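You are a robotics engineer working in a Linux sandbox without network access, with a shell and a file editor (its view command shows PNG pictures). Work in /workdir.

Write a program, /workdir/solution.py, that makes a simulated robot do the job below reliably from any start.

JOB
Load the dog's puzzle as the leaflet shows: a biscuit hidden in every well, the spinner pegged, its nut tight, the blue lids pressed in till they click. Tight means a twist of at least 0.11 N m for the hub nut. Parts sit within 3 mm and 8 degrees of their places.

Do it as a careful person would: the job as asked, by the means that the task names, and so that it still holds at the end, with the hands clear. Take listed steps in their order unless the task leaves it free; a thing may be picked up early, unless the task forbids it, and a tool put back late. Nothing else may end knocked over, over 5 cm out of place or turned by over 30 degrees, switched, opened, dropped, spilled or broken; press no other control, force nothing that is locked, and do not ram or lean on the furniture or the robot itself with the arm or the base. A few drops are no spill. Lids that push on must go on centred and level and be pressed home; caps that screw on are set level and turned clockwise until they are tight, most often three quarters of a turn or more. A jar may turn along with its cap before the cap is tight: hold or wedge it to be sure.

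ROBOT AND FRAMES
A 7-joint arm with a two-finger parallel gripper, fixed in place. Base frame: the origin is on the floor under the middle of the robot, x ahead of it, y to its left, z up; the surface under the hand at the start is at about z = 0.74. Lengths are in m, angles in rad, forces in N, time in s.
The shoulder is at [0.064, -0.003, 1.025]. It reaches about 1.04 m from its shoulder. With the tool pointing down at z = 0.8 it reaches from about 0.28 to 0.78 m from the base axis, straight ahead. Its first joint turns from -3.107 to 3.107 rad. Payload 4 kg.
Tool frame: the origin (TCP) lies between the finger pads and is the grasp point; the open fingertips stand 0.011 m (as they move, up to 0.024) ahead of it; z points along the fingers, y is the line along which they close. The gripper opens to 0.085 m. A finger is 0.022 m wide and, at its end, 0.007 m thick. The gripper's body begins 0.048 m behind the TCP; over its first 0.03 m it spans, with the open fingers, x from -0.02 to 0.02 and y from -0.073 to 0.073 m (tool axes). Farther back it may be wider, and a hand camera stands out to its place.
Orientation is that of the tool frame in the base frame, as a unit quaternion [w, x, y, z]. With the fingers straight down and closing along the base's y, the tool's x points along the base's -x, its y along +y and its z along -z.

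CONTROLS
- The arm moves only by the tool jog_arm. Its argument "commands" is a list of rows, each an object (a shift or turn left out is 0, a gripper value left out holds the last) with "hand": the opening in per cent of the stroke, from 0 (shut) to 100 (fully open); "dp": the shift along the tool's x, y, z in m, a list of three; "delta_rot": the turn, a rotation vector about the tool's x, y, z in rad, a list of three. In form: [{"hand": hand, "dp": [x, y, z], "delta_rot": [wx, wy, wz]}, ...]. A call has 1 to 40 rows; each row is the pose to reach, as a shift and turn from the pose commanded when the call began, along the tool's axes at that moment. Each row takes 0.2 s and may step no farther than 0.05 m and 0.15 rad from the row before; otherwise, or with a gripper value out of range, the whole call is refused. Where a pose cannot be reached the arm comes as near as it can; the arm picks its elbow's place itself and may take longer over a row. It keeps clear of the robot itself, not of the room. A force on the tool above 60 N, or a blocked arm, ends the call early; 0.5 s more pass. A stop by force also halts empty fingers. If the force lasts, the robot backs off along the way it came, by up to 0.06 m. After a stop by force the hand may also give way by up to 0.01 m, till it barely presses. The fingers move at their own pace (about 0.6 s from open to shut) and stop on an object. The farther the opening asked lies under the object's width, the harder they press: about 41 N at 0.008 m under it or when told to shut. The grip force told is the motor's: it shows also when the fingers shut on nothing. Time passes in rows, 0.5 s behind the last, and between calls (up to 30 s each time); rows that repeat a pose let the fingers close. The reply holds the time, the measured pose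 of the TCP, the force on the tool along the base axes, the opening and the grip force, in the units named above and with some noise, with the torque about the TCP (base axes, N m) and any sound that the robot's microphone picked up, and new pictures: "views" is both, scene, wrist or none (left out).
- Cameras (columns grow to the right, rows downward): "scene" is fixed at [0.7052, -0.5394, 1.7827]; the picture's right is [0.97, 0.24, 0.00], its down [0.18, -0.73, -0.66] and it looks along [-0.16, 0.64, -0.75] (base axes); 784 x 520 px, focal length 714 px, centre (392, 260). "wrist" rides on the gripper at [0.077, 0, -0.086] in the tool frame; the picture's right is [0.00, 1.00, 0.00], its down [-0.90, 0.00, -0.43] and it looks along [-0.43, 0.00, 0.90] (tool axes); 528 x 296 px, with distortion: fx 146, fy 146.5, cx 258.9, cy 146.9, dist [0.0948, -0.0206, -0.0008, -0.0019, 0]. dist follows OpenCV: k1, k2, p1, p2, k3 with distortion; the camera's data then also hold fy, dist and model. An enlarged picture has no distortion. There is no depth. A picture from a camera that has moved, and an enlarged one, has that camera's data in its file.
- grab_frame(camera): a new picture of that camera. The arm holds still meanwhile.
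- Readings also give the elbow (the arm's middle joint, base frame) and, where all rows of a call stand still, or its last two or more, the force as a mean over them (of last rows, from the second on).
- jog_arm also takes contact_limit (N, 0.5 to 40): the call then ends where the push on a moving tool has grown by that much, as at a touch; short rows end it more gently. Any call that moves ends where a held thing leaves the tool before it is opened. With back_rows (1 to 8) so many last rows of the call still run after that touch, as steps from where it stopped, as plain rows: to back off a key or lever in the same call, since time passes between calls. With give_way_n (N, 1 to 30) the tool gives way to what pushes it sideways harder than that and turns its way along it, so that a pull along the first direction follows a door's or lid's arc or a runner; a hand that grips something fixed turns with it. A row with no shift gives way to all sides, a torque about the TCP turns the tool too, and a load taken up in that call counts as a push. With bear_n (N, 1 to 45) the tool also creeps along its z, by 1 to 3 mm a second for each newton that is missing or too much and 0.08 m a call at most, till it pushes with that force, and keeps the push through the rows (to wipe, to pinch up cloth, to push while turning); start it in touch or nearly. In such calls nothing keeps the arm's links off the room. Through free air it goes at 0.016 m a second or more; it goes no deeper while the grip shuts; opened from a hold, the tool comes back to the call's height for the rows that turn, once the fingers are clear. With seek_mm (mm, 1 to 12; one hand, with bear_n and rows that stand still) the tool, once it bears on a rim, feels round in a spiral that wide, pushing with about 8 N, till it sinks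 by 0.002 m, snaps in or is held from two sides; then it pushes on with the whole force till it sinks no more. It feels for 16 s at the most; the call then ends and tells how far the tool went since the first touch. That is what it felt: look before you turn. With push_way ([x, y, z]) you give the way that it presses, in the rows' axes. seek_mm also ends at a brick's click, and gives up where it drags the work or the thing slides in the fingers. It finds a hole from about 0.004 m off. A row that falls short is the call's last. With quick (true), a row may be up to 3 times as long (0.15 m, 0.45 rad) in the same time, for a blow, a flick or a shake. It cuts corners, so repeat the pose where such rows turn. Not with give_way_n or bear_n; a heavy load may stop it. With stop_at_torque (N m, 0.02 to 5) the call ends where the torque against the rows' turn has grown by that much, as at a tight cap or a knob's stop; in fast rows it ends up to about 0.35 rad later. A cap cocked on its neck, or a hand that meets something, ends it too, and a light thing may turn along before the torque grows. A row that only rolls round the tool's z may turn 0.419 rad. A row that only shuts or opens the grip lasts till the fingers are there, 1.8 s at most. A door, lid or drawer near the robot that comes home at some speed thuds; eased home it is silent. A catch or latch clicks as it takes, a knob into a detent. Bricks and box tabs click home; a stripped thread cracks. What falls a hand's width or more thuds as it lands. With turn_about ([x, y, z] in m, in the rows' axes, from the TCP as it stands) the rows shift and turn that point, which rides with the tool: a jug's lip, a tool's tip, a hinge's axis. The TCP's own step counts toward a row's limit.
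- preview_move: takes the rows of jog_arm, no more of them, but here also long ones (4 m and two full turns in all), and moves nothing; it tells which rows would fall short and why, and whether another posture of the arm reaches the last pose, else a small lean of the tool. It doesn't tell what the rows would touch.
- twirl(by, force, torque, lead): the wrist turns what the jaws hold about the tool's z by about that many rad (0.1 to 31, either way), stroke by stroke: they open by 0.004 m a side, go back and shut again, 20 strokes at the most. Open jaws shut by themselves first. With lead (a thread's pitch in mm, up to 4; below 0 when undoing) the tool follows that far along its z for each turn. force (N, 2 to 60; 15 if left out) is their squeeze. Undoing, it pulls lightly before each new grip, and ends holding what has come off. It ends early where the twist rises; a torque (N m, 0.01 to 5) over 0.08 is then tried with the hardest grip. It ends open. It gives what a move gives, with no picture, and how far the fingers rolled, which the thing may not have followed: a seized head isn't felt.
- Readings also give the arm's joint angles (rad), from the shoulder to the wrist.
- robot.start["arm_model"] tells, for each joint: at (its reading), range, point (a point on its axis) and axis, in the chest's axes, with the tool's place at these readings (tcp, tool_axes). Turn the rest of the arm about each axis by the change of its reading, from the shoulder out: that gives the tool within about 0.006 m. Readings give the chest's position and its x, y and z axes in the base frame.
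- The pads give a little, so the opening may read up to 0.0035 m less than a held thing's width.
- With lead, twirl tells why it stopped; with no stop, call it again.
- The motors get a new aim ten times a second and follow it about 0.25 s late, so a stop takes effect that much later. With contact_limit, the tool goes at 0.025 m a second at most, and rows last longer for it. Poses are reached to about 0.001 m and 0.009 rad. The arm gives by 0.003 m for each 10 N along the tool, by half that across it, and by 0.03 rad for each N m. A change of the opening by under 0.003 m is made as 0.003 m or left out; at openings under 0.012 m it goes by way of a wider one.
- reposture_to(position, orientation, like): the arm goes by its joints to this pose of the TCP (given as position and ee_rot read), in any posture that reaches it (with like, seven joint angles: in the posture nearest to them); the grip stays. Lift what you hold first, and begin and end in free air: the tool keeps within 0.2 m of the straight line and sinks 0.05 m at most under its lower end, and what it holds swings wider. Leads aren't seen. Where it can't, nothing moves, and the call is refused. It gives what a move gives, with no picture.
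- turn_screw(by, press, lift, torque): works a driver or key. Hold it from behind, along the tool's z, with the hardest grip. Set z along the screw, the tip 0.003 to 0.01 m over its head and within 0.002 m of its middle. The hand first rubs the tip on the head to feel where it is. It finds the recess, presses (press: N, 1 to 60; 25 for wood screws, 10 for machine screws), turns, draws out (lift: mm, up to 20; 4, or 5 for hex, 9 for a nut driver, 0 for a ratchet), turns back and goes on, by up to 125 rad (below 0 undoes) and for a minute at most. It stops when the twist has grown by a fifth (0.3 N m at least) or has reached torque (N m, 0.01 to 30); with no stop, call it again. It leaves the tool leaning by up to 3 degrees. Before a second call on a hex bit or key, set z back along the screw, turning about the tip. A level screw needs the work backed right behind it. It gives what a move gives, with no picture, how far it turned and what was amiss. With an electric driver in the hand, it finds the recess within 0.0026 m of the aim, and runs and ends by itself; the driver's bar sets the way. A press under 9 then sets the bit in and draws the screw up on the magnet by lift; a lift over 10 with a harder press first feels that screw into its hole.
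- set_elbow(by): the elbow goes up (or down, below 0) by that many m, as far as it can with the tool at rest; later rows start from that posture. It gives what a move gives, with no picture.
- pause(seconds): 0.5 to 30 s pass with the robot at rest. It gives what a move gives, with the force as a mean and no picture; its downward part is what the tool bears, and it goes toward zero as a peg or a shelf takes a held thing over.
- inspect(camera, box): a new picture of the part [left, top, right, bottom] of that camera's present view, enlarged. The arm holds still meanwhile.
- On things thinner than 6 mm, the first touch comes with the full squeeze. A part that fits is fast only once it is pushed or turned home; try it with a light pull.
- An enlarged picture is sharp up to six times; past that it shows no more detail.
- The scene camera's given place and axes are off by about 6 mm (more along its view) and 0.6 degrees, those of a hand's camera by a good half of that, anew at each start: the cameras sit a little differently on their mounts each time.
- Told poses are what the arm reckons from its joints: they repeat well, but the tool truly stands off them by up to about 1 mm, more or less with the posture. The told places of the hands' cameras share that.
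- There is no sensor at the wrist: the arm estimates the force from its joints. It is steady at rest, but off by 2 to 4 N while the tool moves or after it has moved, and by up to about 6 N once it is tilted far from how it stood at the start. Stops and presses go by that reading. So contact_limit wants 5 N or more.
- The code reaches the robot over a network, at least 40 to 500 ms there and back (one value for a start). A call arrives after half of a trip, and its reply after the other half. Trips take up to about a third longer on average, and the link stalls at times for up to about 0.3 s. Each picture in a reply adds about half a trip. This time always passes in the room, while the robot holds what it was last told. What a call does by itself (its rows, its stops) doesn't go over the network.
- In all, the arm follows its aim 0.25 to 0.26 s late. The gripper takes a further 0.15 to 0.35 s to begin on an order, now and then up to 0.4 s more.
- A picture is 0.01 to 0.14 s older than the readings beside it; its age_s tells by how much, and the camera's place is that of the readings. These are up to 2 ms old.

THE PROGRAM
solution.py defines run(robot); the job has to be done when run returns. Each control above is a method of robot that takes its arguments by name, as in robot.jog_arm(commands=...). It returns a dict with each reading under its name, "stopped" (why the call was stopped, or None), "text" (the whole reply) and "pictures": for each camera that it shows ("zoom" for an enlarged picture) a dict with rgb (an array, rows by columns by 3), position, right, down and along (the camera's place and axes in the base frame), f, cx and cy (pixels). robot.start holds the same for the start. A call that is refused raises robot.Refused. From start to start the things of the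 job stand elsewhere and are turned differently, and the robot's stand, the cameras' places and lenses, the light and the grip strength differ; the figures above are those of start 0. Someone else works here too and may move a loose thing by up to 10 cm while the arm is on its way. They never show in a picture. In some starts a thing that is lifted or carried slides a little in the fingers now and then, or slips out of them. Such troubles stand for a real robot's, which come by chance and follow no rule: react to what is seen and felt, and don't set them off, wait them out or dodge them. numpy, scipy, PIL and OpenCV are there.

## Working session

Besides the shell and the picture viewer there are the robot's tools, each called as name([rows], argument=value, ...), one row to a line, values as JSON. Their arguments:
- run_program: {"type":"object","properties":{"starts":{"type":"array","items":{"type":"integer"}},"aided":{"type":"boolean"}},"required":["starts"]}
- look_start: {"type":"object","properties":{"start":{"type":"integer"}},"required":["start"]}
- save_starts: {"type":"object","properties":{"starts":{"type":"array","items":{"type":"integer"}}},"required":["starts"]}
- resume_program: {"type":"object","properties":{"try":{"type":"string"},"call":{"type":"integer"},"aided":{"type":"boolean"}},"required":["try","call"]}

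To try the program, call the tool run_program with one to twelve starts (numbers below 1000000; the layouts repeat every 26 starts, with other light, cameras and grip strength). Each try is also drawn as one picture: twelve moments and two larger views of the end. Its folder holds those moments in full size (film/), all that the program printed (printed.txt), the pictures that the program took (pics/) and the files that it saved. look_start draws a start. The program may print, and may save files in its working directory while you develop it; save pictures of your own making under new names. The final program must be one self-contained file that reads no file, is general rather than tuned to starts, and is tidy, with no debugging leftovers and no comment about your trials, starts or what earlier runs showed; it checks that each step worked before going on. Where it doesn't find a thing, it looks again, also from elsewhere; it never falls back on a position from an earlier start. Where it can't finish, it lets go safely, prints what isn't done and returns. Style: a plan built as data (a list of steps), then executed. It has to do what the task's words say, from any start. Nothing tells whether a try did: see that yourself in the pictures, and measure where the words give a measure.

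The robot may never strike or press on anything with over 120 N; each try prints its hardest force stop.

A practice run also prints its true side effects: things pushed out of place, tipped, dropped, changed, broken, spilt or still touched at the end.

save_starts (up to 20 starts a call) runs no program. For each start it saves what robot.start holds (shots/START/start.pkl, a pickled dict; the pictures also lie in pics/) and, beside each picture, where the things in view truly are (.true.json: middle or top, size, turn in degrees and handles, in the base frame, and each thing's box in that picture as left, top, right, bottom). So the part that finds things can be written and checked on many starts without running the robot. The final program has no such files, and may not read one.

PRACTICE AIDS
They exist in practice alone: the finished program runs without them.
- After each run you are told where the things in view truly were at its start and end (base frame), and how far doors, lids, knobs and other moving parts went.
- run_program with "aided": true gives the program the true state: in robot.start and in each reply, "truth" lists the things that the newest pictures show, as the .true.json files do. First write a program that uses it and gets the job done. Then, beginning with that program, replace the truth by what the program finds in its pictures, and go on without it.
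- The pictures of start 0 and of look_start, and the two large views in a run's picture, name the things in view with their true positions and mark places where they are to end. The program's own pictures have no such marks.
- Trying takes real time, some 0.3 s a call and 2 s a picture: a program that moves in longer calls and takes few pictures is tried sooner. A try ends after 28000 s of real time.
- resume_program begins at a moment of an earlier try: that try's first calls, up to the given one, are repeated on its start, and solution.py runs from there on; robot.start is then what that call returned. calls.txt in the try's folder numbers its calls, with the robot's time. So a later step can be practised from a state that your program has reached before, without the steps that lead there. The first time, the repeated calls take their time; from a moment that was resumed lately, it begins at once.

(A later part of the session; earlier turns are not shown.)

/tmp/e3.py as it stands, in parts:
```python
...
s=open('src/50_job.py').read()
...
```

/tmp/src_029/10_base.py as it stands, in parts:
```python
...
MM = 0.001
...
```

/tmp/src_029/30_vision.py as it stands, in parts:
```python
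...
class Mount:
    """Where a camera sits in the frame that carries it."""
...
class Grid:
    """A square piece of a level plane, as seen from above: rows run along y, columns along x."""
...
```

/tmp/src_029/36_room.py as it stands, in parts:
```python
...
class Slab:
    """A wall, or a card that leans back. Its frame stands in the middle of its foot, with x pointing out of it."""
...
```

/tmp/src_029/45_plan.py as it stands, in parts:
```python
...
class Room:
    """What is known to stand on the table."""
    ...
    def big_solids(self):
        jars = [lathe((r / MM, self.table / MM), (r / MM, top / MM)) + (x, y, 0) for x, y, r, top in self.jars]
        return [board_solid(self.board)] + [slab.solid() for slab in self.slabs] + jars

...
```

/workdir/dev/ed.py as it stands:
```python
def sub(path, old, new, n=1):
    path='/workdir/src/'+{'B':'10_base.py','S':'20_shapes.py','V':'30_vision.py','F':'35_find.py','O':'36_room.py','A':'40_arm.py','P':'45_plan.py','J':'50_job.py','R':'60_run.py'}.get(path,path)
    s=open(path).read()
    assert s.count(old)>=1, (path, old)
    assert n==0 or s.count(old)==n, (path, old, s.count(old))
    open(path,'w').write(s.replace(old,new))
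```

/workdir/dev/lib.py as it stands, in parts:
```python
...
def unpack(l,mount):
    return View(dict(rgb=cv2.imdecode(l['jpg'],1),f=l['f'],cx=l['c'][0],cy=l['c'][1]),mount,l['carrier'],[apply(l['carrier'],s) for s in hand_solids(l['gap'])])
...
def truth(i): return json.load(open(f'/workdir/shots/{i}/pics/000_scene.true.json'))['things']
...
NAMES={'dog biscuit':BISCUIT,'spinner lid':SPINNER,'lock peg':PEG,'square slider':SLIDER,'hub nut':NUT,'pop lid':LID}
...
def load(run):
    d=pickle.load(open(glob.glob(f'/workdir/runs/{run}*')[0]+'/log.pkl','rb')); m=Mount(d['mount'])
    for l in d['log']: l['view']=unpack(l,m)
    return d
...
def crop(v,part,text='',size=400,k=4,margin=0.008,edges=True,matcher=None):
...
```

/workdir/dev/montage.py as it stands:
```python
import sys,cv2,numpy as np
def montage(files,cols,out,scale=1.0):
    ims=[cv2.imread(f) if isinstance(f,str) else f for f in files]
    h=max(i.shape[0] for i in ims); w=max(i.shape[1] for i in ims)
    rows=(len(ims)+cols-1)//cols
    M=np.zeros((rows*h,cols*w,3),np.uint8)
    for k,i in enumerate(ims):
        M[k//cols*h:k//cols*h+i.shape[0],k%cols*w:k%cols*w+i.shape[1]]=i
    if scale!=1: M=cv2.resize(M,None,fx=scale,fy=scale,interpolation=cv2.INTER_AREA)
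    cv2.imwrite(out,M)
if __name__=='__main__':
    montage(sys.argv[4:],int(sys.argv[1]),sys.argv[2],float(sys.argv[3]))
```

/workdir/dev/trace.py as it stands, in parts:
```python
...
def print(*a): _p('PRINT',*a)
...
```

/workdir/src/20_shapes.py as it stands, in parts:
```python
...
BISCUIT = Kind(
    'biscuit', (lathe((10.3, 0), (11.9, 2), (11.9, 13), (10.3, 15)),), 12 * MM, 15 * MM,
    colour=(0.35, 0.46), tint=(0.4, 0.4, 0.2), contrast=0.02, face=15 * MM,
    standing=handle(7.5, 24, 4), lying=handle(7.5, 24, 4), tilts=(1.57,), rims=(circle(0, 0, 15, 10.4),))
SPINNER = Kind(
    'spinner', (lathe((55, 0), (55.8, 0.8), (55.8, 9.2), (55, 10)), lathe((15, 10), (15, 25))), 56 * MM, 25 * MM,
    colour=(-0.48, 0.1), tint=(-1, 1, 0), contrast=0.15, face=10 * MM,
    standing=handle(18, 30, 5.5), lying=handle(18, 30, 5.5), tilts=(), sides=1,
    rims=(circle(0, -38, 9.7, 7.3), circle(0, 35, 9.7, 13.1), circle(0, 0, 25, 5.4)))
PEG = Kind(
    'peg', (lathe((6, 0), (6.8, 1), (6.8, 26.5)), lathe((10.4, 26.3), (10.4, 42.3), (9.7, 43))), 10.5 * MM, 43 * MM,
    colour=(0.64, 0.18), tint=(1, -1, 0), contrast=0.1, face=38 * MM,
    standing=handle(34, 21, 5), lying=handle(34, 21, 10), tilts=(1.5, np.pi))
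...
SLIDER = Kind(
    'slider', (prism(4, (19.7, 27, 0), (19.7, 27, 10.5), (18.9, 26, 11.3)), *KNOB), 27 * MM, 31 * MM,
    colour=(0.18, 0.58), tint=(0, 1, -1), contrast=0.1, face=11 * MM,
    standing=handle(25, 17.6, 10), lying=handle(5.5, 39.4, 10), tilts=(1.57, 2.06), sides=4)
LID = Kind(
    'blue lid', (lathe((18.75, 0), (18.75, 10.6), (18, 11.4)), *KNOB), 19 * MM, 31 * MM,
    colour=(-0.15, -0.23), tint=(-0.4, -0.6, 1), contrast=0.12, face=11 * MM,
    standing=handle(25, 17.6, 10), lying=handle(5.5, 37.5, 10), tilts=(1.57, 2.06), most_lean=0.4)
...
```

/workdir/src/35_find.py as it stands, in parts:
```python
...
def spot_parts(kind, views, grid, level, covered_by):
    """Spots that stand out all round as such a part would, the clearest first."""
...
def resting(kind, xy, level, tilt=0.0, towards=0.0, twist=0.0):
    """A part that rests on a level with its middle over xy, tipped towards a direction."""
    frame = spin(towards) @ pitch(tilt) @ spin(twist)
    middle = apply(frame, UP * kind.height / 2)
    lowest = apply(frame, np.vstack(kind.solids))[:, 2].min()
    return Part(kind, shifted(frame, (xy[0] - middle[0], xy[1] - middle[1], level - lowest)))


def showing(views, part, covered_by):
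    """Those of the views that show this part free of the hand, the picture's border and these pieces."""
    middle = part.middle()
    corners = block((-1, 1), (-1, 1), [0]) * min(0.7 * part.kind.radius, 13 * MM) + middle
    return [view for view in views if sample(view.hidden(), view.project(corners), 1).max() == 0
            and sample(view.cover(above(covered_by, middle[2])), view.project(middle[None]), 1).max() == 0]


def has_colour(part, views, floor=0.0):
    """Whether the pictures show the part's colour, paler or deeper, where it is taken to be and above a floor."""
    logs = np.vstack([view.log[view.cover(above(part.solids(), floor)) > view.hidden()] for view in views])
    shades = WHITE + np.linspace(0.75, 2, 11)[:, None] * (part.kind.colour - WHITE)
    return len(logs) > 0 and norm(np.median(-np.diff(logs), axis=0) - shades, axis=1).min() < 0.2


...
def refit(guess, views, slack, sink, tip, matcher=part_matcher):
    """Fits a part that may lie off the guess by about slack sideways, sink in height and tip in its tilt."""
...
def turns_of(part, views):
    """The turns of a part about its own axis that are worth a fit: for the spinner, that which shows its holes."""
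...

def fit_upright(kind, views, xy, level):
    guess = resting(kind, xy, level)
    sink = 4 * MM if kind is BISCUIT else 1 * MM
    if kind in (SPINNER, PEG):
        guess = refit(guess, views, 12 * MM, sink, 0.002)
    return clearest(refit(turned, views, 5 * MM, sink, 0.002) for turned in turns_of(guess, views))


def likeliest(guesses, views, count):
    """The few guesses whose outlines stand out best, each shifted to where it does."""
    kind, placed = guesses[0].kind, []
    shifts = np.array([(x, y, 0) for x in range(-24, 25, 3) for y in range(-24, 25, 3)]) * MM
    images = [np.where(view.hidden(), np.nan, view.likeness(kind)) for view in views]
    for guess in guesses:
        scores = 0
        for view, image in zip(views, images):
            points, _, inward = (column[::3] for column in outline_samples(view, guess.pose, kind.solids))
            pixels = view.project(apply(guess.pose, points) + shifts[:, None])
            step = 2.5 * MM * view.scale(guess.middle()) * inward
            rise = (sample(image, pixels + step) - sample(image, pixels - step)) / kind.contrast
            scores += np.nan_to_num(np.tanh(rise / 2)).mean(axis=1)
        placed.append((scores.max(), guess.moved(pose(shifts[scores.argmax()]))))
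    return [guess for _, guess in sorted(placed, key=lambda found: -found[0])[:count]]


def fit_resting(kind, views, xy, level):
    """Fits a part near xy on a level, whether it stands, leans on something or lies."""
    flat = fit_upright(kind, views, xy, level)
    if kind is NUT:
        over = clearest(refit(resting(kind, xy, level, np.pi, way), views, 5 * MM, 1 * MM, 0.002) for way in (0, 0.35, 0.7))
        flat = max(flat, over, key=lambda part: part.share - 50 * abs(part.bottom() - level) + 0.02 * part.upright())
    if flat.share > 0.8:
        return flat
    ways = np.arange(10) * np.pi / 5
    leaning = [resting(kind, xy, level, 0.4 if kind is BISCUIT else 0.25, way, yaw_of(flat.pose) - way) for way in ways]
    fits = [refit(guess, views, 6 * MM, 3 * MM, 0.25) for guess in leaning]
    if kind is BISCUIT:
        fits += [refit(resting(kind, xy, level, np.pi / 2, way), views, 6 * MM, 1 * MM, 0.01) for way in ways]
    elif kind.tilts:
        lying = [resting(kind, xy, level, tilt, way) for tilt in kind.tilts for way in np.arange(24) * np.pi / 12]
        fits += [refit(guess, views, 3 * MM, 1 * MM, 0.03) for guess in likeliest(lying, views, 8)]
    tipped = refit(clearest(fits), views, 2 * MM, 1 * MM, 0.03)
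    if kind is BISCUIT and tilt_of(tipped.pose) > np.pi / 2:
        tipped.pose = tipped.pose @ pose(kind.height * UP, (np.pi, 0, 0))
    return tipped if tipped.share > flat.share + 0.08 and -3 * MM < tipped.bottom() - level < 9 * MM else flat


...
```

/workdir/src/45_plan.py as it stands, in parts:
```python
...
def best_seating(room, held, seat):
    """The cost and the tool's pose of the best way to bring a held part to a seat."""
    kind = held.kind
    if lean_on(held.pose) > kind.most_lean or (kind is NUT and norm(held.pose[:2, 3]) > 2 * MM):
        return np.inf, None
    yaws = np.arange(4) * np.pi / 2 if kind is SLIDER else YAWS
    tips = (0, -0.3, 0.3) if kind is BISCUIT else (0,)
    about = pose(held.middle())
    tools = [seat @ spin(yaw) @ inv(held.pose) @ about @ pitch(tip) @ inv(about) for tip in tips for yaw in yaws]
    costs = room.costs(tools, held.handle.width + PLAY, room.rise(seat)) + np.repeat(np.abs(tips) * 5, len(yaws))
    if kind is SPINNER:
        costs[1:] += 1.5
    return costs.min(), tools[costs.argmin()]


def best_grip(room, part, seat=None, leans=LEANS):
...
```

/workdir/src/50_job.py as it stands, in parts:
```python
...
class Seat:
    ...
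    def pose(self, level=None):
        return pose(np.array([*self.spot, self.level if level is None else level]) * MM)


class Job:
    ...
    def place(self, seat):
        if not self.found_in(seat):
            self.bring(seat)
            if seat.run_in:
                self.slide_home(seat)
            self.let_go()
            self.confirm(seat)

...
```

```bash
cd /workdir; for s in 10 14 15 16 18 19 20 21 22 23 24; do echo "== $s"; grep -E "PRINT|rejected|REFUSED|lose|set_down|False|heard|drag" runs/033_start$s/trace.txt | grep -v "heard: a snap\|heard: a click\|lower False" | cut -c1-190; done
```

```text
== 10
  set_down t=932 call=457
  ! 513 jog_arm {'bear_n': 25} F [-4.6, -2.9, 20.1] gap 0.0168   heard: snap
  ! 540 jog_arm {'bear_n': 35} F [-7.3, -3.6, 30.4] gap 0.0171   heard: snap
  ! 579 jog_arm {'bear_n': 35} F [-7.4, -1.2, 29.8] gap 0.0171   heard: snap
PRINT The puzzle is loaded.
== 14
    measure_held -> False [ 0.7  0.2 28.5] [0.1 2.9 2.6] 0.9 true-est [-0.   0.4  0.3] tilt 0
  ! 389 jog_arm {'bear_n': 25} F [-8.5, -3.1, 21.2] gap 0.0177   heard: snap
  ! 427 jog_arm {'bear_n': 25} F [-5.3, -3.2, 19.0] gap 0.0177   heard: snap
  ! 454 jog_arm {'bear_n': 35} F [-11.3, -6.4, 29.9] gap 0.0169   heard: snap
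PRINT The puzzle is loaded.
== 15
    measure_held -> False [-9.2  0.6 25.5] [-46.  -24.7 113.1] 0.9 true-est [-0.1 -0.  -5.3] tilt 7
    measure_held -> False [-12.3   0.6  29.1] [-45.7 -24.5 113.2] 0.88 true-est [-0.9 -0.1  0.1] tilt 1
  ! 393 jog_arm {'bear_n': 25} F [-5.0, -4.8, 22.6] gap 0.0176   heard: snap
  ! 425 jog_arm {'bear_n': 25} F [-3.4, -2.7, 21.8] gap 0.0176   heard: snap
  ! 457 jog_arm {'bear_n': 25} F [-4.6, -5.0, 21.3] gap 0.0176   heard: snap
PRINT The puzzle is loaded.
== 16
  ! 378 jog_arm {'bear_n': 25} F [-6.3, -7.4, 20.7] gap 0.0178   heard: snap
  ! 405 jog_arm {'bear_n': 35} F [-8.8, -9.8, 29.5] gap 0.017   heard: snap
  ! 431 jog_arm {'bear_n': 25} F [-5.8, -7.2, 17.6] gap 0.0178   heard: snap
PRINT The puzzle is loaded.
== 18
    rejected <biscuit [375.  451.5 746.2] [0. 0. 0.] 0.44> colour False true-est [-76.   22.5  -0.7] tilt 0
PRINT put a biscuit into track well 1: the biscuit is not where it was seen
  ! 413 jog_arm {'bear_n': 35} F [-9.4, -5.4, 32.4] gap 0.0168   heard: snap
  ! 439 jog_arm {'bear_n': 25} F [-6.5, -5.7, 20.7] gap 0.0172   heard: snap
  ! 465 jog_arm {'bear_n': 25} F [-5.7, -5.2, 18.3] gap 0.0168   heard: snap
PRINT The puzzle is loaded.
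== 19
  set_in -> False
    measure_held -> False [-13.7   0.4  40.2] [ -0.2 -29.7  -0.4] 0.8 true-est [-1.   1.9 -1.3] tilt 11
  set_in -> False
PRINT put the spinner on its stud: the spinner does not go in
  set_down t=280 call=158
  ! 479 jog_arm {'bear_n': 35} F [-6.6, -5.5, 29.3] gap 0.0169   heard: snap
  ! 511 jog_arm {'bear_n': 25} F [-5.9, -6.1, 17.9] gap 0.0176   heard: snap
  ! 542 jog_arm {'bear_n': 15} F [-3.7, -2.0, 10.8] gap 0.0176   heard: snap
PRINT The puzzle is loaded.
== 20
    rejected <biscuit [764.9  42.7 740.2] [ 0.  0. -0.] 0.46> colour True true-est [67.1 52.3 -0.7] tilt 0
PRINT put a biscuit into track well 1: the biscuit is not where it was seen
  ! 412 jog_arm {'bear_n': 25} F [-5.3, -3.5, 15.8] gap 0.0172   heard: snap
  ! 441 jog_arm {'bear_n': 35} F [-9.4, -0.1, 28.1] gap 0.0172   heard: snap
  ! 468 jog_arm {'bear_n': 35} F [-11.0, 2.0, 29.7] gap 0.0175   heard: snap
PRINT The puzzle is loaded.
== 21
    rejected <biscuit [482.3 237.6 739.8] [-0. -0.  0.] 0.49> colour True true-est [-20.3 -57.6   5.7] tilt 0
PRINT put a biscuit into spinner well 1: the biscuit is not where it was seen
    measure_held -> False [-5.7 -0.2 38.5] [  5.   -6.8 -72.8] 0.87 true-est [1.2 0.4 1.5] tilt 0
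  ! 525 jog_arm {'bear_n': 25} F [-4.8, -1.4, 17.4] gap 0.0172   heard: snap
  ! 552 jog_arm {'bear_n': 35} F [-10.6, 1.4, 30.7] gap 0.0168   heard: snap
  ! 578 jog_arm {'bear_n': 25} F [-4.9, -0.8, 18.3] gap 0.0172   heard: snap
PRINT The puzzle is loaded.
== 22
    measure_held -> False [-6.5  0.6 42.2] [  1.2  -7.8 -19.2] 0.8 true-est [ 0.4 -0.1  0.5] tilt 0
    rejected <blue lid [422.5  30.8 762.2] [-135.3   40.8   81.4] 0.26> colour False true-est [97.9 80.7  1.1] tilt 0
PRINT press blue lid 1 in: the blue lid is not where it was seen
  ! 439 jog_arm {'bear_n': 35} F [-8.0, -2.1, 28.3] gap 0.0173   heard: snap
  ! 465 jog_arm {'bear_n': 25} F [-8.5, -3.1, 21.3] gap 0.0175   heard: snap
  ! 503 jog_arm {'bear_n': 25} F [-5.8, -1.6, 20.1] gap 0.0175   heard: snap
PRINT The puzzle is loaded.
== 23
    measure_held -> False [-5.9  0.2 41.7] [ 0.4 -8.4 -4.1] 0.98 true-est [0.7 1.8 1. ] tilt 0
  ! 484 jog_arm {'bear_n': 35} F [-6.6, -7.6, 31.3] gap 0.0176   heard: snap
  ! 510 jog_arm {'bear_n': 25} F [-3.0, -4.5, 14.1] gap 0.0176   heard: snap
  ! 537 jog_arm {'bear_n': 35} F [-7.8, -5.7, 29.1] gap 0.0173   heard: snap
PRINT The puzzle is loaded.
== 24
    REFUSED reposture_to it found no way there; nothing moved
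PRINT cover track well 2 with a slider: no slider is to be seen
    measure_held -> False [-1.3  0.3 41.2] [ -0.1  -0.6 -33. ] 0.88 true-est [-0.1  0.6  1.3] tilt 0
  ! 549 jog_arm {'bear_n': 35} F [-6.6, -4.1, 30.0] gap 0.0168   heard: snap
  ! 576 jog_arm {'bear_n': 35} F [-6.8, -5.7, 30.4] gap 0.0168   heard: snap
  ! 614 jog_arm {'bear_n': 25} F [-2.3, -0.2, 16.1] gap 0.0177   heard: snap
PRINT The puzzle is loaded.
```

```bash
cd /workdir; grep -l "joint 1 at its end" runs/0*/trace.txt; grep -A6 -B2 "joint 1 at its end" runs/0*/trace.txt | cut -c1-250; for s in 10 14 15 16 17 18 19 20 21 22 23 24; do echo -n "$s pecks: "; awk '/set_in [a-z]/{if(n)printf "%s:%d ",k,n; n=0; k=substr($2,1,3)} /peck \[/{n++} END{printf "%s:%d\n",k,n}' runs/033_start$s/trace.txt; done; grep -n -A60 "^place spinner" runs/033_start19/trace.txt | grep -v "#" | cut -c1-200 | head -70
```

```text
runs/033_start19/trace.txt
runs/033_start19/trace.txt-find_board t=0 call=0
runs/033_start19/trace.txt:  ! 2 jog_arm {} F [0.0, 1.1, -2.0] gap 0.0   out of reach, approached as far as the arm can: row 9 (row 9: joint 1 at its end (1 is at the shoulder); short by 0.009 m and 0.0 rad)
runs/033_start19/trace.txt-measure_room t=11 call=3
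runs/033_start19/trace.txt-  fit_camera [6] t=45 call=21
runs/033_start19/trace.txt-    mount shares [0.957 0.943 0.967 0.991 0.994 0.954]
runs/033_start19/trace.txt-  board [621.4 380.2 774.1] [  0.    0.  -49.4] mount [ 1.7 -1.   2.9] [-0.2 -0.   0.3]
runs/033_start19/trace.txt-  fit_camera [9] t=66 call=33
runs/033_start19/trace.txt-    mount shares [0.957 0.943 0.967 0.991 0.994 0.954 1.    1.    0.985]
10 pecks: spi:2 peg:2 nut:8 sli:3 sli:2 blu:1 blu:1 blu:3
14 pecks: spi:1 peg:1 nut:1 sli:2 sli:1 blu:1 blu:3 blu:1
15 pecks: spi:1 peg:1 nut:1 sli:1 sli:3 blu:1 blu:2 blu:2
16 pecks: spi:1 peg:1 nut:1 sli:1 sli:2 blu:1 blu:1 blu:1
17 pecks: spi:1 peg:1 nut:3 sli:3 sli:3 bis:0
18 pecks: spi:1 peg:1 nut:1 sli:1 sli:2 blu:4 blu:1 blu:1
19 pecks: spi:2 spi:3 spi:3 peg:1 nut:1 sli:3 sli:1 blu:1 blu:2 blu:2
20 pecks: spi:1 peg:1 nut:2 sli:3 sli:1 blu:1 blu:1 blu:1
21 pecks: spi:14 peg:1 nut:2 sli:3 sli:1 blu:3 blu:1 blu:1
22 pecks: spi:3 peg:1 nut:3 sli:1 sli:3 blu:1 blu:1 blu:3
23 pecks: spi:2 peg:1 nut:1 sli:11 sli:3 blu:1 blu:1 blu:1
24 pecks: spi:1 peg:1 nut:3 sli:1 sli:8 blu:11 blu:1 blu:3
68:place spinner@(-72, 0) t=170 call=93
69-  choose -> <spinner [875.  256.7 739.1] [ 0.   0.  49.9] 0.85>
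70-  pick <spinner [875.  256.7 739.1] [ 0.   0.  49.9] 0.85> [574.7 435.  776. ] [ -0.   -0.  -49.3] t=170 call=93
72-    adopt <spinner [874.7 255.8 739.6] [ 0.   0.  50.1] 1.00> true-est [-0.7  0.2 -0.1] tilt 0
74-    adopt <spinner [874.4 255.9 740.2] [ 0.  0. 50.] 1.00> true-est [-0.4  0.1 -0.7] tilt 0
75-    lower True off [-0.   0.4 -0.1] [ 0.2 -0.   0.3] part 
77-  held [-14.7  -0.   36.2] [  0.  -31.3   0.2] gap 0.0299 lean 0.55
78-  set_in spinner@(-72, 0) t=196 call=104
80-      slide [ 0.3 -0.1  0. ] [-0.3  0.4  0.5] 0.99
81-    measure_held -> True [-14.5   0.1  36.3] [ -0.1 -31.3  -0.1] 0.99 true-est [ 0.2 -0.3  0.1] tilt 0
83-    fit_board [-0.3  0.1 -0. ] [0. 0. 0.]
84-      peck [0. 0.] [-72.2   0.1  25.7] [-0.2 -0.1 -0.1] F [ 0.3 -0.9  3.5]
85-      peck [-0.21  0.19] [-74.1   0.2  24.4] [-0.4 -0.1 -0.2] F [-1.  -3.6  0.9]
86-    feel_in -> True
87-    ! 123 jog_arm {'bear_n': 10} F [-3.2, -5.5, 8.1] gap 0.0299 [-74.1   0.2  24.3] [-0.4 -0.2 -0.2]  
88-    ! 124 jog_arm {'bear_n': 10} F [-2.5, -4.8, 8.6] gap 0.0299 [-74.1   0.1  23.9] [-0.3 -0.2 -0.1]  
89-    ! 125 jog_arm {'bear_n': 10} F [-2.7, -6.4, 9.1] gap 0.0299 [-73.9   0.3  23.7] [-0.3 -0.2 -0.1]  
90-    ! 126 jog_arm {'bear_n': 10} F [-3.7, -7.1, 9.3] gap 0.0299 [-73.8   0.3  23.3] [-0.4 -0.2 -0.2]  
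91-  set_in -> False
92-  set_in spinner@(-72, 0) t=239 call=127
94-      slide [ 2.7 -0.3 -2.9] [-0.1 -1.6  0.2] 0.8
95-    measure_held -> False [-13.7   0.4  40.2] [ -0.2 -29.7  -0.4] 0.8 true-est [-1.   1.9 -1.3] tilt 11
97-      slide [ 0.1  0.1 -0.4] [ 0.1 -1.  -0.1] 0.84
98-    measure_held -> True [-13.6   0.3  40.2] [ -0.2 -29.7  -0.4] 0.81 true-est [-1.   2.  -0.9] tilt 10
100-    fit_board [ 0.2 -0.2 -0. ] [ 0.  0. -0.]
101-      peck [0. 0.] [-72.4  -0.2  25.6] [ 0.1 -0.2 -0.1] F [0.8 0.8 3.8]
102-      peck [-0.21  0.19] [-72.3   0.5  25.5] [-0.1 -0.1 -0.2] F [ 0.  -2.1  3.5]
103-      peck [ 0.03 -0.39] [-71.8  -0.4  21.8] [-0.1  0.1 -0. ] F [ 2.2 -1.6 -2.2]
104-    feel_in -> True
105-    ! 153 jog_arm {'bear_n': 10} F [-0.5, -3.2, 8.9] gap 0.0299 [-71.1  -0.   18.5] [ 0.  -0.1 -0.2]  
106-    ! 154 jog_arm {'bear_n': 10} F [-0.4, -3.2, 8.9] gap 0.0299 [-71.    0.   18.4] [ 0.  -0.1 -0.2]  
107-    ! 155 jog_arm {'bear_n': 10} F [0.0, -3.6, 8.9] gap 0.0299 [-70.8   0.   18.1] [ 0.  -0.1 -0.2]  
108-    ! 156 jog_arm {'bear_n': 10} F [0.3, -3.5, 8.5] gap 0.0299 [-70.8   0.1  17.9] [ 0.  -0.1 -0.2]  
109-    ! 157 jog_arm {'bear_n': 10} F [0.6, -3.9, 8.9] gap 0.0299 [-70.8   0.1  17.5] [ 0.  -0.1 -0.2]  
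110-  set_in -> False
111-PRINT put the spinner on its stud: the spinner does not go in
112-recover t=280 call=158
113-  set_down t=280 call=158
115-      slide [-0.5  0.1 -0.2] [ 0.2 -0.1 -0.3] 0.84
116-    measure_held -> True [-14.1   0.2  40.2] [ -0.1 -29.7  -0.2] 0.84 true-est [-1.3  2.1 -0.8] tilt 8
117-    lower True off [ 1.  0. -1.] [-0.3 -0.1 -0.1] part [ -48.2 -240.9  -31.6] [  2.5  -1.  169.4]
118:place spinner@(-72, 0) t=311 call=166
119-  choose -> <spinner [407.5 259.6 740.7] [0. 0. 0.] 1.00>
120-  pick <spinner [407.5 259.6 740.7] [0. 0. 0.] 1.00> [574.6 435.  776. ] [  0.    0.  -49.3] t=311 call=166
122-    adopt <spinner [408.6 254.9 738.9] [ -0.   -0.  109.7] 0.86> true-est [0.4 1.1 0.6] tilt 0
124-    adopt <spinner [409.3 255.6 740.1] [  0.   -0.  110.2] 0.81> true-est [-0.3  0.4 -0.6] tilt 0
125-    lower True off [ 0.3  0.8 -0.5] [ 0.  -0.   0.1] part 
127-  held [-0.6 -0.1 36.6] [-0.  -0.  10.3] gap 0.0295 lean 0.0
128-  set_in spinner@(-72, 0) t=341 call=179
130-      slide [ 0.4 -0.2 -0.3] [-0.1  0.3  0.5] 0.86
131-    measure_held -> True [-0.3  0.2 36.7] [-0.1 -0.  10.1] 0.85 true-est [ 0.2 -0.3 -0.2] tilt 0
133-    fit_board [-0.7 -0.6 -0. ] [0.  0.  0.3]
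134-      peck [0. 0.] [-71.9   1.   25.6] [-0.1  0.1  0. ] F [ 0.5 -0.5  4.1]
135-      peck [-0.21  0.19] [-72.8   0.7  25.5] [-0.1  0.1  0. ] F [-1.  -0.6  3.3]
136-      peck [ 0.03 -0.39] [-72.   -0.9  22.8] [-0.2  0.2  0. ] F [ 1.4  1.  -1. ]
137-    feel_in -> True
138-    ! 202 jog_arm {'bear_n': 10} F [0.2, -0.7, -2.7] gap 0.0295 [-72.   -0.5   9.8] [-0.2  0.2  0. ]  
139-    ! 203 jog_arm {'bear_n': 10} F [-1.4, -1.2, 4.6] gap 0.0295 [-71.9  -0.1  -0.4] [-0.   0.2  0.1]  
140-  set_in -> True
142-    fit_board [-0.2 -0.2 -0. ] [0. 0. 0.]
144-  see_seated -> <spinner [-71.6  -0.    0. ] [ 0.4 -0.6  0.1] 0.93> true-est [-0.2  0.4  0.4] tilt 0
145-line_up spinner@(-72, 0) t=387 call=209
147-    fit_board [-0. -0. -0.] [0. 0. 0.]
149-  see_seated -> <spinner [-71.6   0.    0. ] [ 0.5 -0.6  0.2] 0.93> true-est [-0.2  0.4  0.5] tilt 0
150-place peg@(-72, -38) t=387 call=211
151-  choose -> <peg [825.1 157.3 739.8] [ 0. -0.  0.] 1.00>
152-  pick <peg [825.1 157.3 739.8] [ 0. -0.  0.] 1.00> [544.4 410.  759.5] [  0.   0. -49.] t=387 call=211
154-    adopt <peg [825.1 156.7 741.3] [ 0. -0.  0.] 1.00> true-est [-0.1  0.3 -1.8] tilt 0
156-    adopt <peg [824.9 156.5 740.4] [ 0. -0.  0.] 0.92> true-est [ 0.2  0.5 -0.9] tilt 0
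157-    lower True off [0.  0.2 0.1] [ 0.1 -0.   0.2] part 
```

```bash
cd /workdir; grep -n -B3 -A32 "^place slider@(104.5" runs/033_start24/trace.txt | cut -c1-200 | head -70; grep -n "<slider" runs/033_start24/trace.txt | head -5 | cut -c1-200
```

```text
210-  slide_home slider@(25.5, 40) t=632 call=273
211-    #74 see_seated
212-  see_seated -> <slider [25.2 40.  -8.1] [ 0.1 -0.1 90. ] 0.96> true-est [-0.3  0.5  0.6] tilt 0
213:place slider@(104.5, 40) t=642 call=280
214-    survey [1] t=642 call=280
215-PRINT cover track well 2 with a slider: no slider is to be seen
216-recover t=674 call=299
217:place slider@(104.5, 40) t=674 call=299
218-    survey [1] t=674 call=299
219-          <slider [659.7  11.4 744.4] [ 3.3 -2.1 45.5] 0.68> true-est [ 2.5 -1.3 -4.8] tilt 0
220-  choose -> <slider [659.7  11.4 744.4] [ 3.3 -2.1 45.5] 0.68>
221-  pick <slider [659.7  11.4 744.4] [ 3.3 -2.1 45.5] 0.68> [641.  369.8 768. ] [  0.   -0.  -38.9] t=700 call=317
222-    #99 examine
223-    adopt <slider [663.5   8.1 739.8] [ 0.   0.  42.8] 0.77> true-est [-1.5  0.9 -0.3] tilt 0
224-    #100 pick
225-    adopt <slider [663.1   8.3 740.1] [-0.  -0.  42.8] 0.86> true-est [-1.1  0.7 -0.6] tilt 0
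226-    lower True off [ 0.2  0.4 -0.4] [0.1 0.2 0.1] part 
227-    #101 pick
228-  held [-0.5  0.4 39.9] [ -0.2  -0.2 -33. ] gap 0.0177 lean 0.0
229-  set_in slider@(104.5, 40) t=731 call=330
230-      #102 measure_held
231-      slide [-0.5  0.5 -1.4] [0.2 0.3 0.1] 0.88
232-    measure_held -> False [-1.3  0.3 41.2] [ -0.1  -0.6 -33. ] 0.88 true-est [-0.1  0.6  1.3] tilt 0
233-      #103 measure_held
234-      slide [ 0. -0. -0.] [ 0. -0. -0.] 0.88
235-    measure_held -> True [-1.2  0.2 41.2] [ -0.1  -0.6 -33. ] 0.86 true-est [0.4 0.7 1.4] tilt 0
236-      #104 shares [0.984]
237-    fit_board [-0.1  0.3 -0. ] [ 0.  -0.  -0.1]
238-      peck [-4.  0.] [100.5  40.   -2.3] [ 0.3 -0.1 89.9] F [-0.9 -0.8  3.6]
239-      peck [-4.37  0.34] [99.7 41.1 -1.7] [ 0.2 -0.2 89.9] F [-2.  -1.7  3.6]
240-      peck [-3.94 -0.7 ] [100.2  40.1  -2.3] [ 0.2 -0.1 89.9] F [-1.5  0.2  3. ]
241-      peck [-3.47  0.69] [101.2  40.3  -1.9] [ 0.3 -0.1 89.9] F [-0.8  1.3  3.4]
242-      peck [-4.98 -0.17] [99.6 40.3 -1.9] [ 0.3 -0.1 89.9] F [0.1 0.6 2.9]
243-      peck [-3.06 -0.6 ] [101.9  40.1  -2.3] [ 0.2 -0.2 89.9] F [-0.5  0.9  2.7]
244-      peck [-4.32  1.18] [99.9 41.1 -1.7] [ 0.3 -0.1 89.9] F [-0.9  0.   4.2]
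245-      peck [-4.61 -1.17] [100.5  38.3  -4. ] [ 0.2 -0.1 89.9] F [0.2 0.6 1.1]
246-    feel_in -> True
247-    ! 386 jog_arm {'bear_n': 10} F [-2.8, -0.4, 8.0] gap 0.0177 [100.4  39.4  -9.5] [ 0.2 -0.4 89.9]  
248-  set_in -> True
249-  slide_home slider@(104.5, 40) t=795 call=386
13:      <slider [599.2 147.6 738.7] [ 0.  -0.  35.2] 0.79> 
191:  choose -> <slider [599.2 147.6 738.7] [ 0.  -0.  35.2] 0.79>
192:  pick <slider [599.2 147.6 738.7] [ 0.  -0.  35.2] 0.79> [579.8 419.5 768. ] [  0.   -0.  -38.9] t=596 call=252
194:    adopt <slider [598.7 147.9 740. ] [-0.  -0.  35.2] 0.92> true-est [-0.7  0.1 -0.5] tilt 0
196:    adopt <slider [598.9 147.5 740.2] [-0.  -0.  35.2] 0.89> true-est [-0.9  0.5 -0.7] tilt 0
```

```bash
cd /workdir/dev; cat > /tmp/t.py <<'EOF'
exec(open('lib.py').read())
T,mount,board,slabs,jars=pickle.load(open('/workdir/tmp/tiles_033_start24.pkl','rb')); m=Mount(mount); tiles=[unpack(l,m) for l in T]
room=Room(board); room.slabs,room.jars=[Slab(*s) for s in slabs],jars
P=np.array([0.662,0.009]); print(jars,[(s.foot[:3,3],s.half_length) for s in room.slabs])
grid=Grid(room.place[:3,3],0.56,2*MM)
sp=spot_parts(SLIDER,tiles,grid,room.table,room.big_solids()); print(sp[:12], norm(sp-P,axis=1).argmin(), norm(sp-P,axis=1).min())
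g=resting(SLIDER,P,room.table); near=showing(tiles,g,room.big_solids()); print(len(near),has_colour(g,near))
xy=sp[norm(sp-P,axis=1).argmin()]
f=fit_upright(SLIDER,near,xy,room.table); print(f.share,f.pose[:3,3])
f2=fit_upright(SLIDER,near,P,room.table); print(f2.share,f2.pose[:3,3])
montage([crop(v,q,f'{q.share:.2f}',400,margin=0.03) for q in (f,f2) for v in near],len(near),'/workdir/tmp/m.png',1)
EOF
python /tmp/t.py
```

```text
[(np.float64(0.9129664711267454), np.float64(0.046965024186668536), 0.036, np.float64(0.8612673652314171)), (np.float64(0.8469664711267454), np.float64(0.11596502418666854), 0.036, np.float64(0.8612673652314171))] [(array([0.2825, 0.6861, 0.7403]), 0.5015000000000001), (array([0.604 , 0.5395, 0.7403]), 0.22949999999999998), (array([1.0844, 0.3806, 0.7403]), 0.3425), (array([ 1.03  , -0.082 ,  0.7403]), 0.3395)]
[[0.655 0.016]
 [0.591 0.152]
 [0.355 0.548]
 [0.235 0.472]] 0 0.009898590320433697
2 True
0.3945578231292517 [0.6555 0.0163 0.7401]
0.8095238095238095 [0.6629 0.0081 0.7399]
```

View /workdir/tmp/m.png

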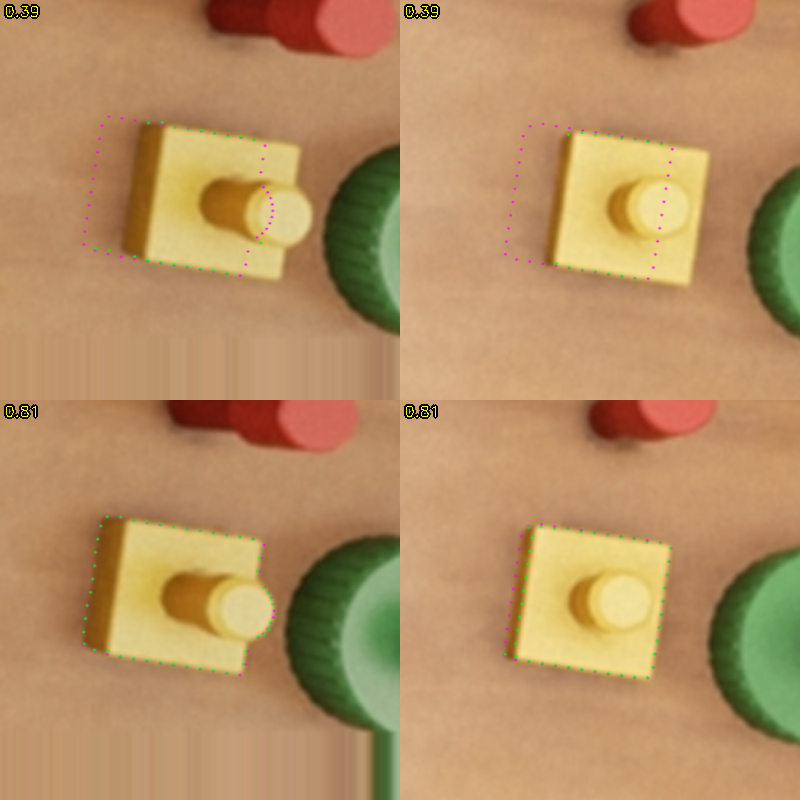

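```bash
cd /workdir; python - <<'EOF'
import pickle
for i in range(26):
    st=pickle.load(open(f'/workdir/shots/{i}/start.pkl','rb')); print(i,st['joint angles'],st['position'],st['chest position'])
EOF
cd dev; R=$(ls ../tmp/tiles_* | sed 's/.*tiles_//; s/.pkl//'); cp -r ../src /tmp/src_033; (python t_find4.py /tmp/src_033 $R > /tmp/find_before.txt 2>&1 &) ; cd ..; cat > /tmp/e.py <<'EOF'
exec(open('dev/ed.py').read())
s=open('src/35_find.py').read()
a=s.index('def likeliest('); b=s.index('def fit_resting(')
block=s[a:b]; s=s[:a]+s[b:]; s=s.replace('def fit_upright(',block+'def fit_upright(')
open('src/35_find.py','w').write(s)
sub('F','''    if kind in (SPINNER, PEG):
        guess = refit(guess, views, 12 * MM, sink, 0.002)
''','''    if kind is SPINNER:
        guess = refit(guess, views, 12 * MM, sink, 0.002)
    elif kind is not BISCUIT:
        guess = likeliest(turns_of(guess, views), views, 1)[0]
''')
EOF
python /tmp/e.py; cd dev; python t_find4.py /workdir/src $R > /tmp/find_after.txt 2>&1; sleep 20; paste -d'\n' /tmp/find_before.txt /tmp/find_after.txt
```

```text
0 [0.97, 0.281, -0.084, 1.443, 0.024, 1.417, 2.084] [0.2776, 0.3667, 1.0722] [-0.0001, -0.0002, 1.0247]
1 [0.641, 0.497, -0.105, 1.213, 0.052, 1.431, 2.405] [0.4503, 0.3301, 1.0423] [0.0001, 0.0, 1.0249]
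2 [0.148, 0.374, 0.801, 1.492, -0.271, 1.389, -2.475] [0.4644, -0.1698, 1.047] [0.0, -0.0001, 1.025]
3 [-0.668, 0.428, -1.11, 1.576, 0.387, 1.379, 2.662] [0.4585, 0.0363, 1.0434] [0.0001, 0.0002, 1.0247]
4 [0.372, 0.518, 0.784, 1.421, -0.367, 1.353, -2.717] [0.5421, -0.0499, 1.008] [0.0, 0.0002, 1.0247]
5 [0.213, 0.517, 0.764, 1.424, -0.358, 1.344, -2.576] [0.5296, -0.1212, 1.0058] [-0.0001, -0.0001, 1.0249]
6 [1.518, 0.194, 0.012, 1.796, -0.003, 1.152, 1.637] [0.0816, 0.367, 0.9999] [0.0001, -0.0, 1.0247]
7 [0.246, 0.529, 0.766, 1.456, -0.37, 1.306, -2.594] [0.5329, -0.1068, 0.9918] [-0.0002, -0.0002, 1.0249]
8 [0.899, 0.213, -0.091, 1.649, 0.021, 1.279, 2.147] [0.278, 0.322, 1.0364] [0.0001, -0.0002, 1.0248]
9 [-0.059, 0.23, 0.407, 1.545, -0.093, 1.384, -2.669] [0.4359, -0.1468, 1.0659] [-0.0001, -0.0001, 1.0249]
10 [1.152, 0.3, -0.031, 1.454, 0.01, 1.386, 1.958] [0.2261, 0.4007, 1.0596] [0.0001, 0.0, 1.0249]
11 [-0.234, 0.243, 0.452, 1.751, -0.113, 1.175, -2.424] [0.3817, -0.2158, 1.0014] [0.0001, 0.0001, 1.0246]
12 [0.073, 0.269, -0.553, 1.449, 0.14, 1.466, 2.519] [0.4181, 0.1901, 1.089] [-0.0001, -0.0001, 1.0248]
13 [-0.672, 0.37, -1.363, 1.539, 0.363, 1.525, 2.449] [0.4061, 0.1059, 1.0978] [-0.0002, -0.0001, 1.0247]
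14 [-0.005, 0.274, -0.56, 1.503, 0.147, 1.407, 2.58] [0.4296, 0.1642, 1.0707] [0.0, 0.0001, 1.0248]
15 [0.436, 0.258, -0.309, 1.459, 0.079, 1.436, 2.395] [0.3823, 0.2559, 1.0814] [-0.0, -0.0001, 1.0249]
16 [0.258, 0.267, 0.672, 1.639, -0.171, 1.295, -2.7] [0.4486, -0.1007, 1.0337] [0.0001, 0.0002, 1.0247]
17 [0.972, 0.33, -0.04, 1.644, 0.014, 1.168, 2.126] [0.288, 0.3587, 0.9903] [-0.0001, -0.0001, 1.0249]
18 [-0.466, 0.382, -1.087, 1.424, 0.337, 1.536, 2.538] [0.4471, 0.1075, 1.0988] [0.0002, -0.0, 1.0249]
19 [2.155, -0.789, 1.396, 1.614, 0.778, 1.662, 2.402] [0.4594, -0.0258, 1.0495] [0.0001, -0.0, 1.0251]
20 [-0.592, 0.616, -1.169, 1.414, 0.564, 1.475, 2.581] [0.5151, 0.0308, 1.0355] [0.0, 0.0001, 1.0248]
21 [-0.679, 0.433, -1.154, 1.48, 0.396, 1.484, 2.665] [0.4631, 0.0344, 1.0747] [0.0001, 0.0001, 1.0249]
22 [0.265, 0.337, -0.4, 1.381, 0.129, 1.45, 2.482] [0.436, 0.227, 1.0765] [0.0001, -0.0001, 1.0247]
23 [1.37, 0.367, 0.0, 1.573, 0.0, 1.203, 1.77] [0.1475, 0.4348, 0.9948] [0.0001, 0.0001, 1.0248]
24 [0.946, 0.265, -0.017, 1.578, 0.007, 1.297, 2.175] [0.2967, 0.339, 1.0373] [-0.0001, 0.0001, 1.0248]
25 [-0.613, 0.417, -1.117, 1.538, 0.377, 1.422, 2.615] [0.456, 0.0597, 1.0585] [-0.0001, 0.0, 1.0247]
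26|spi .87|sli .58 .70|blu .69 .87 .95|peg .82|nut .94|bis MISS(t0) .42 .63|4s
26|spi .87|sli .56 .71|blu .69 .87 .88|peg .83|nut .95|bis MISS(t0) .42 .63|5s
27|spi .67|sli .60 .64|blu .60 .61 .71|peg .79|nut .80|bis .50 .53 .62|5s
27|spi .67|sli .61 .66|blu .58 .60 .71|peg .79|nut .80|bis .50 .53 .62|4s
29|spi .84|sli .81 .84|blu .69 .78 .85|peg .86|nut .00|bis .64 .68 .69|5s
29|spi .84|sli .81 .84|blu .74 .81 .85|peg .82|nut .00|bis .64 .68 .69|5s
31|spi .90|sli MISS(t0) .69|blu MISS(t0) .42 .50|peg .65|nut .61|bis .44 .44 .47|5s
31|spi .90|sli MISS(t0) .69|blu MISS(t0) .43 .50|peg .88|nut .61|bis .44 .44 .47|5s
33|spi .87|sli .66 .94|blu .76 .85 .99|peg .87|nut .99|bis .62 .64 .65|5s
33|spi .87|sli .66 .93|blu .76 .86 .99|peg .87|nut .99|bis .62 .64 .65|5s
35|spi .55|sli MISS(t0) .57|blu .48 .50 .50|peg .60|nut .69|bis MISS(t28) MISS(t31) .43|5s
35|spi .55|sli .46 .57|blu .48 .50 .55|peg .46|nut .69|bis MISS(t28) MISS(t31) .43|5s
38|spi .80|sli .73 .77|blu .67 .91 .97|peg .88|nut .99|bis .46 .63 .67|5s
38|spi .80|sli .76 .77|blu .72 .91 .97|peg .87|nut .97|bis .46 .63 .67|5s
51|spi .81|sli .65 .68|blu .85 .87 .99|peg MISS(t0)|nut .89|bis .42 .46 .58|5s
51|spi .81|sli .65 .68|blu .85 .88 .99|peg .76|nut .91|bis .42 .46 .58|5s
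11|spi .84|sli .62 .74|blu .72 .74 .91|peg .75|nut .97|bis MISS(t39) .62 .66|5s
11|spi .84|sli .62 .73|blu .72 .74 .88|peg .73|nut .97|bis MISS(t39) .62 .66|5s
13|spi .85|sli .73 .75|blu .69 .77 .95|peg .91|nut .96|bis .50 .53 .68|5s
13|spi .85|sli .73 .75|blu .69 .77 .94|peg .91|nut .96|bis .50 .53 .68|4s
2|spi .86|sli .77 .81|blu .00 .77 .90|peg .95|nut .00|bis .47 .66 .70|5s
2|spi .86|sli .79 .82|blu .00 .77 .90|peg .94|nut .00|bis .47 .66 .70|5s
4|spi .84|sli .75 .75|blu .74 .75 .83|peg .68|nut .99|bis MISS(t31) .68 .70|4s
4|spi .84|sli .74 .76|blu .74 .75 .82|peg .69|nut .00|bis MISS(t31) .68 .70|4s
6|spi .77|sli .68 .75|blu .79 .85 .94|peg .94|nut .94|bis .43 .54 .60|5s
6|spi .77|sli .69 .75|blu .79 .84 .94|peg .98|nut .94|bis .43 .54 .60|5s
7|spi .83|sli .64 .83|blu .71 .87 .94|peg .72|nut .92|bis MISS(t0) .57 .62|4s
7|spi .83|sli .63 .80|blu .71 .87 .94|peg .74|nut .92|bis MISS(t0) .57 .62|4s
8|spi .84|sli .73 .89|blu .68 .69 .69|peg .67|nut .99|bis .46 .51 .60|4s
8|spi .84|sli .74 .89|blu .68 .69 .69|peg .68|nut .99|bis .46 .51 .60|4s
9|spi .83|sli .60 .76|blu .72 .81 .88|peg .94|nut .96|bis MISS(t0) MISS(t28) .44|4s
9|spi .83|sli .60 .76|blu .72 .81 .90|peg .94|nut .97|bis MISS(t0) MISS(t28) .44|4s
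10|spi .84|sli .67 .75|blu .85 .90 .93|peg .98|nut .99|bis MISS(t90) .69 .71|4s
10|spi .84|sli .66 .75|blu .83 .90 .92|peg .99|nut .99|bis MISS(t90) .69 .71|4s
14|spi .81|sli .70 .86|blu .79 .82 .97|peg .96|nut .96|bis .52 .69 .77|4s
14|spi .81|sli .70 .86|blu .77 .84 .97|peg .96|nut .94|bis .52 .69 .77|4s
15|spi .82|sli .78 .80|blu .63 .84 .91|peg .99|nut .99|bis .61 .71 .72|4s
15|spi .82|sli .77 .82|blu .67 .84 .91|peg .99|nut .99|bis .61 .71 .72|4s
16|spi .79|sli .63 .75|blu .74 .76 .78|peg .86|nut .92|bis .56 .64 .66|4s
16|spi .79|sli .64 .75|blu .74 .76 .76|peg .86|nut .92|bis .56 .64 .66|4s
17|spi .77|sli .65 .73|blu .81 .85 .87|peg .84|nut .88|bis MISS(t0) MISS(t0) .64|4s
17|spi .77|sli .64 .74|blu .81 .83 .87|peg .82|nut .88|bis MISS(t0) MISS(t0) .64|4s
18|spi .79|sli .76 .77|blu .80 .81 .91|peg .86|nut .92|bis .51 .61 .61|4s
18|spi .79|sli .76 .78|blu .79 .81 .91|peg .84|nut .93|bis .51 .61 .61|4s
19|spi .86|sli .72 .79|blu .79 .82 .96|peg .00|nut .83|bis .47 .56 .66|4s
19|spi .86|sli .72 .79|blu .79 .82 .96|peg .00|nut .83|bis .47 .56 .66|4s
20|spi .86|sli .76 .76|blu .85 .86 .92|peg MISS(t0)|nut .94|bis .56 .62 .74|4s
20|spi .86|sli .76 .76|blu .83 .84 .92|peg .98|nut .94|bis .56 .62 .74|4s
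21|spi .77|sli .63 .87|blu .74 .92 .94|peg .99|nut .86|bis .55 .59 .65|4s
21|spi .77|sli .63 .88|blu .74 .92 .95|peg .99|nut .85|bis .55 .59 .65|4s
22|spi .79|sli .78 .78|blu .69 .84 .87|peg .00|nut .99|bis .59 .62 .66|5s
22|spi .79|sli .78 .78|blu .69 .85 .87|peg .00|nut .98|bis .59 .62 .66|4s
23|spi .80|sli .65 .77|blu .79 .96 .98|peg .90|nut .95|bis .49 .58 .66|4s
23|spi .80|sli .64 .77|blu .79 .96 .98|peg .84|nut .95|bis .49 .58 .66|4s
24|spi .75|sli MISS(t0) .78|blu .71 .74 .98|peg .00|nut .00|bis .51 .55 .60|4s
24|spi .75|sli .79 .84|blu .69 .77 .98|peg .00|nut .00|bis .51 .55 .60|4s
```

```bash
cd /workdir/dev; cat > /tmp/t.py <<'EOF'
exec(open('lib.py').read())
ims=[]
for run,lay in (('020_start31',5),('020_start35',9)):
    T,mount,board,slabs,jars=pickle.load(open(f'/workdir/tmp/tiles_{run}.pkl','rb')); m=Mount(mount); tiles=[unpack(l,m) for l in T]
    room=Room(board); room.slabs,room.jars=[Slab(*s) for s in slabs],jars
    for t in truth(lay):
        k=NAMES.get(t['name'])
        if k in (SLIDER,LID):
            P=np.array(t['centre']); g=resting(k,P,room.table); near=showing(tiles,g,room.big_solids())
            f=fit_upright(k,near,P[:2],room.table); single=[refit(f,[v],2*MM,0.1*MM,0.002) for v in near]
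            print(run,k.name,len(near),round(f.share,2),[(round(s.share,2),((s.pose-f.pose)[:2,3]*1000).round(1)) for s in single])
            if f.share<0.5: ims+=[crop(v,f,f'{run} {f.share:.2f}',300) for v in near[:2]]
montage(ims[:12],4,'/workdir/tmp/m.png',1)
EOF
python /tmp/t.py
```

```text
020_start31 slider 2 0.7 [(np.float64(0.91), array([-0.7,  0.9])), (np.float64(0.98), array([2.8, 0.5]))]
020_start31 slider 3 0.41 [(np.float64(0.48), array([-0.8,  2.1])), (np.float64(0.57), array([ 0.2, -0.1])), (np.float64(0.42), array([ 0. , -0.1]))]
020_start31 blue lid 2 0.51 [(np.float64(0.1), array([-0.7,  0.5])), (np.float64(0.82), array([-0.1,  0.1]))]
020_start31 blue lid 3 0.35 [(np.float64(0.78), array([-4.8,  0.6])), (np.float64(0.85), array([-0.8,  0.4])), (np.float64(0.57), array([ 2. , -0.2]))]
020_start31 blue lid 3 0.32 [(np.float64(0.91), array([-3.6, -0.1])), (np.float64(0.57), array([0., 0.])), (np.float64(0.68), array([ 2.8, -0.2]))]
020_start35 slider 3 0.44 [(np.float64(0.23), array([0.3, 0.8])), (np.float64(0.98), array([ 0.7, -0.3])), (np.float64(0.68), array([-1.2, -0.5]))]
020_start35 slider 3 0.57 [(np.float64(0.79), array([2.9, 0.1])), (np.float64(1.0), array([-0.1, -0.2])), (np.float64(0.5), array([-0.4,  0.1]))]
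020_start35 blue lid 4 0.49 [(np.float64(0.9), array([0.3, 0.2])), (np.float64(0.78), array([0.3, 0.1])), (np.float64(0.95), array([-2. , -1.7])), (np.float64(0.1), array([-0.4, -0.3]))]
020_start35 blue lid 3 0.55 [(np.float64(1.0), array([0.7, 0.2])), (np.float64(0.65), array([-1.6, -0.6])), (np.float64(0.52), array([-2.7,  0.5]))]
020_start35 blue lid 2 0.48 [(np.float64(0.74), array([4.4, 1. ])), (np.float64(0.9), array([-0., -0.]))]
```

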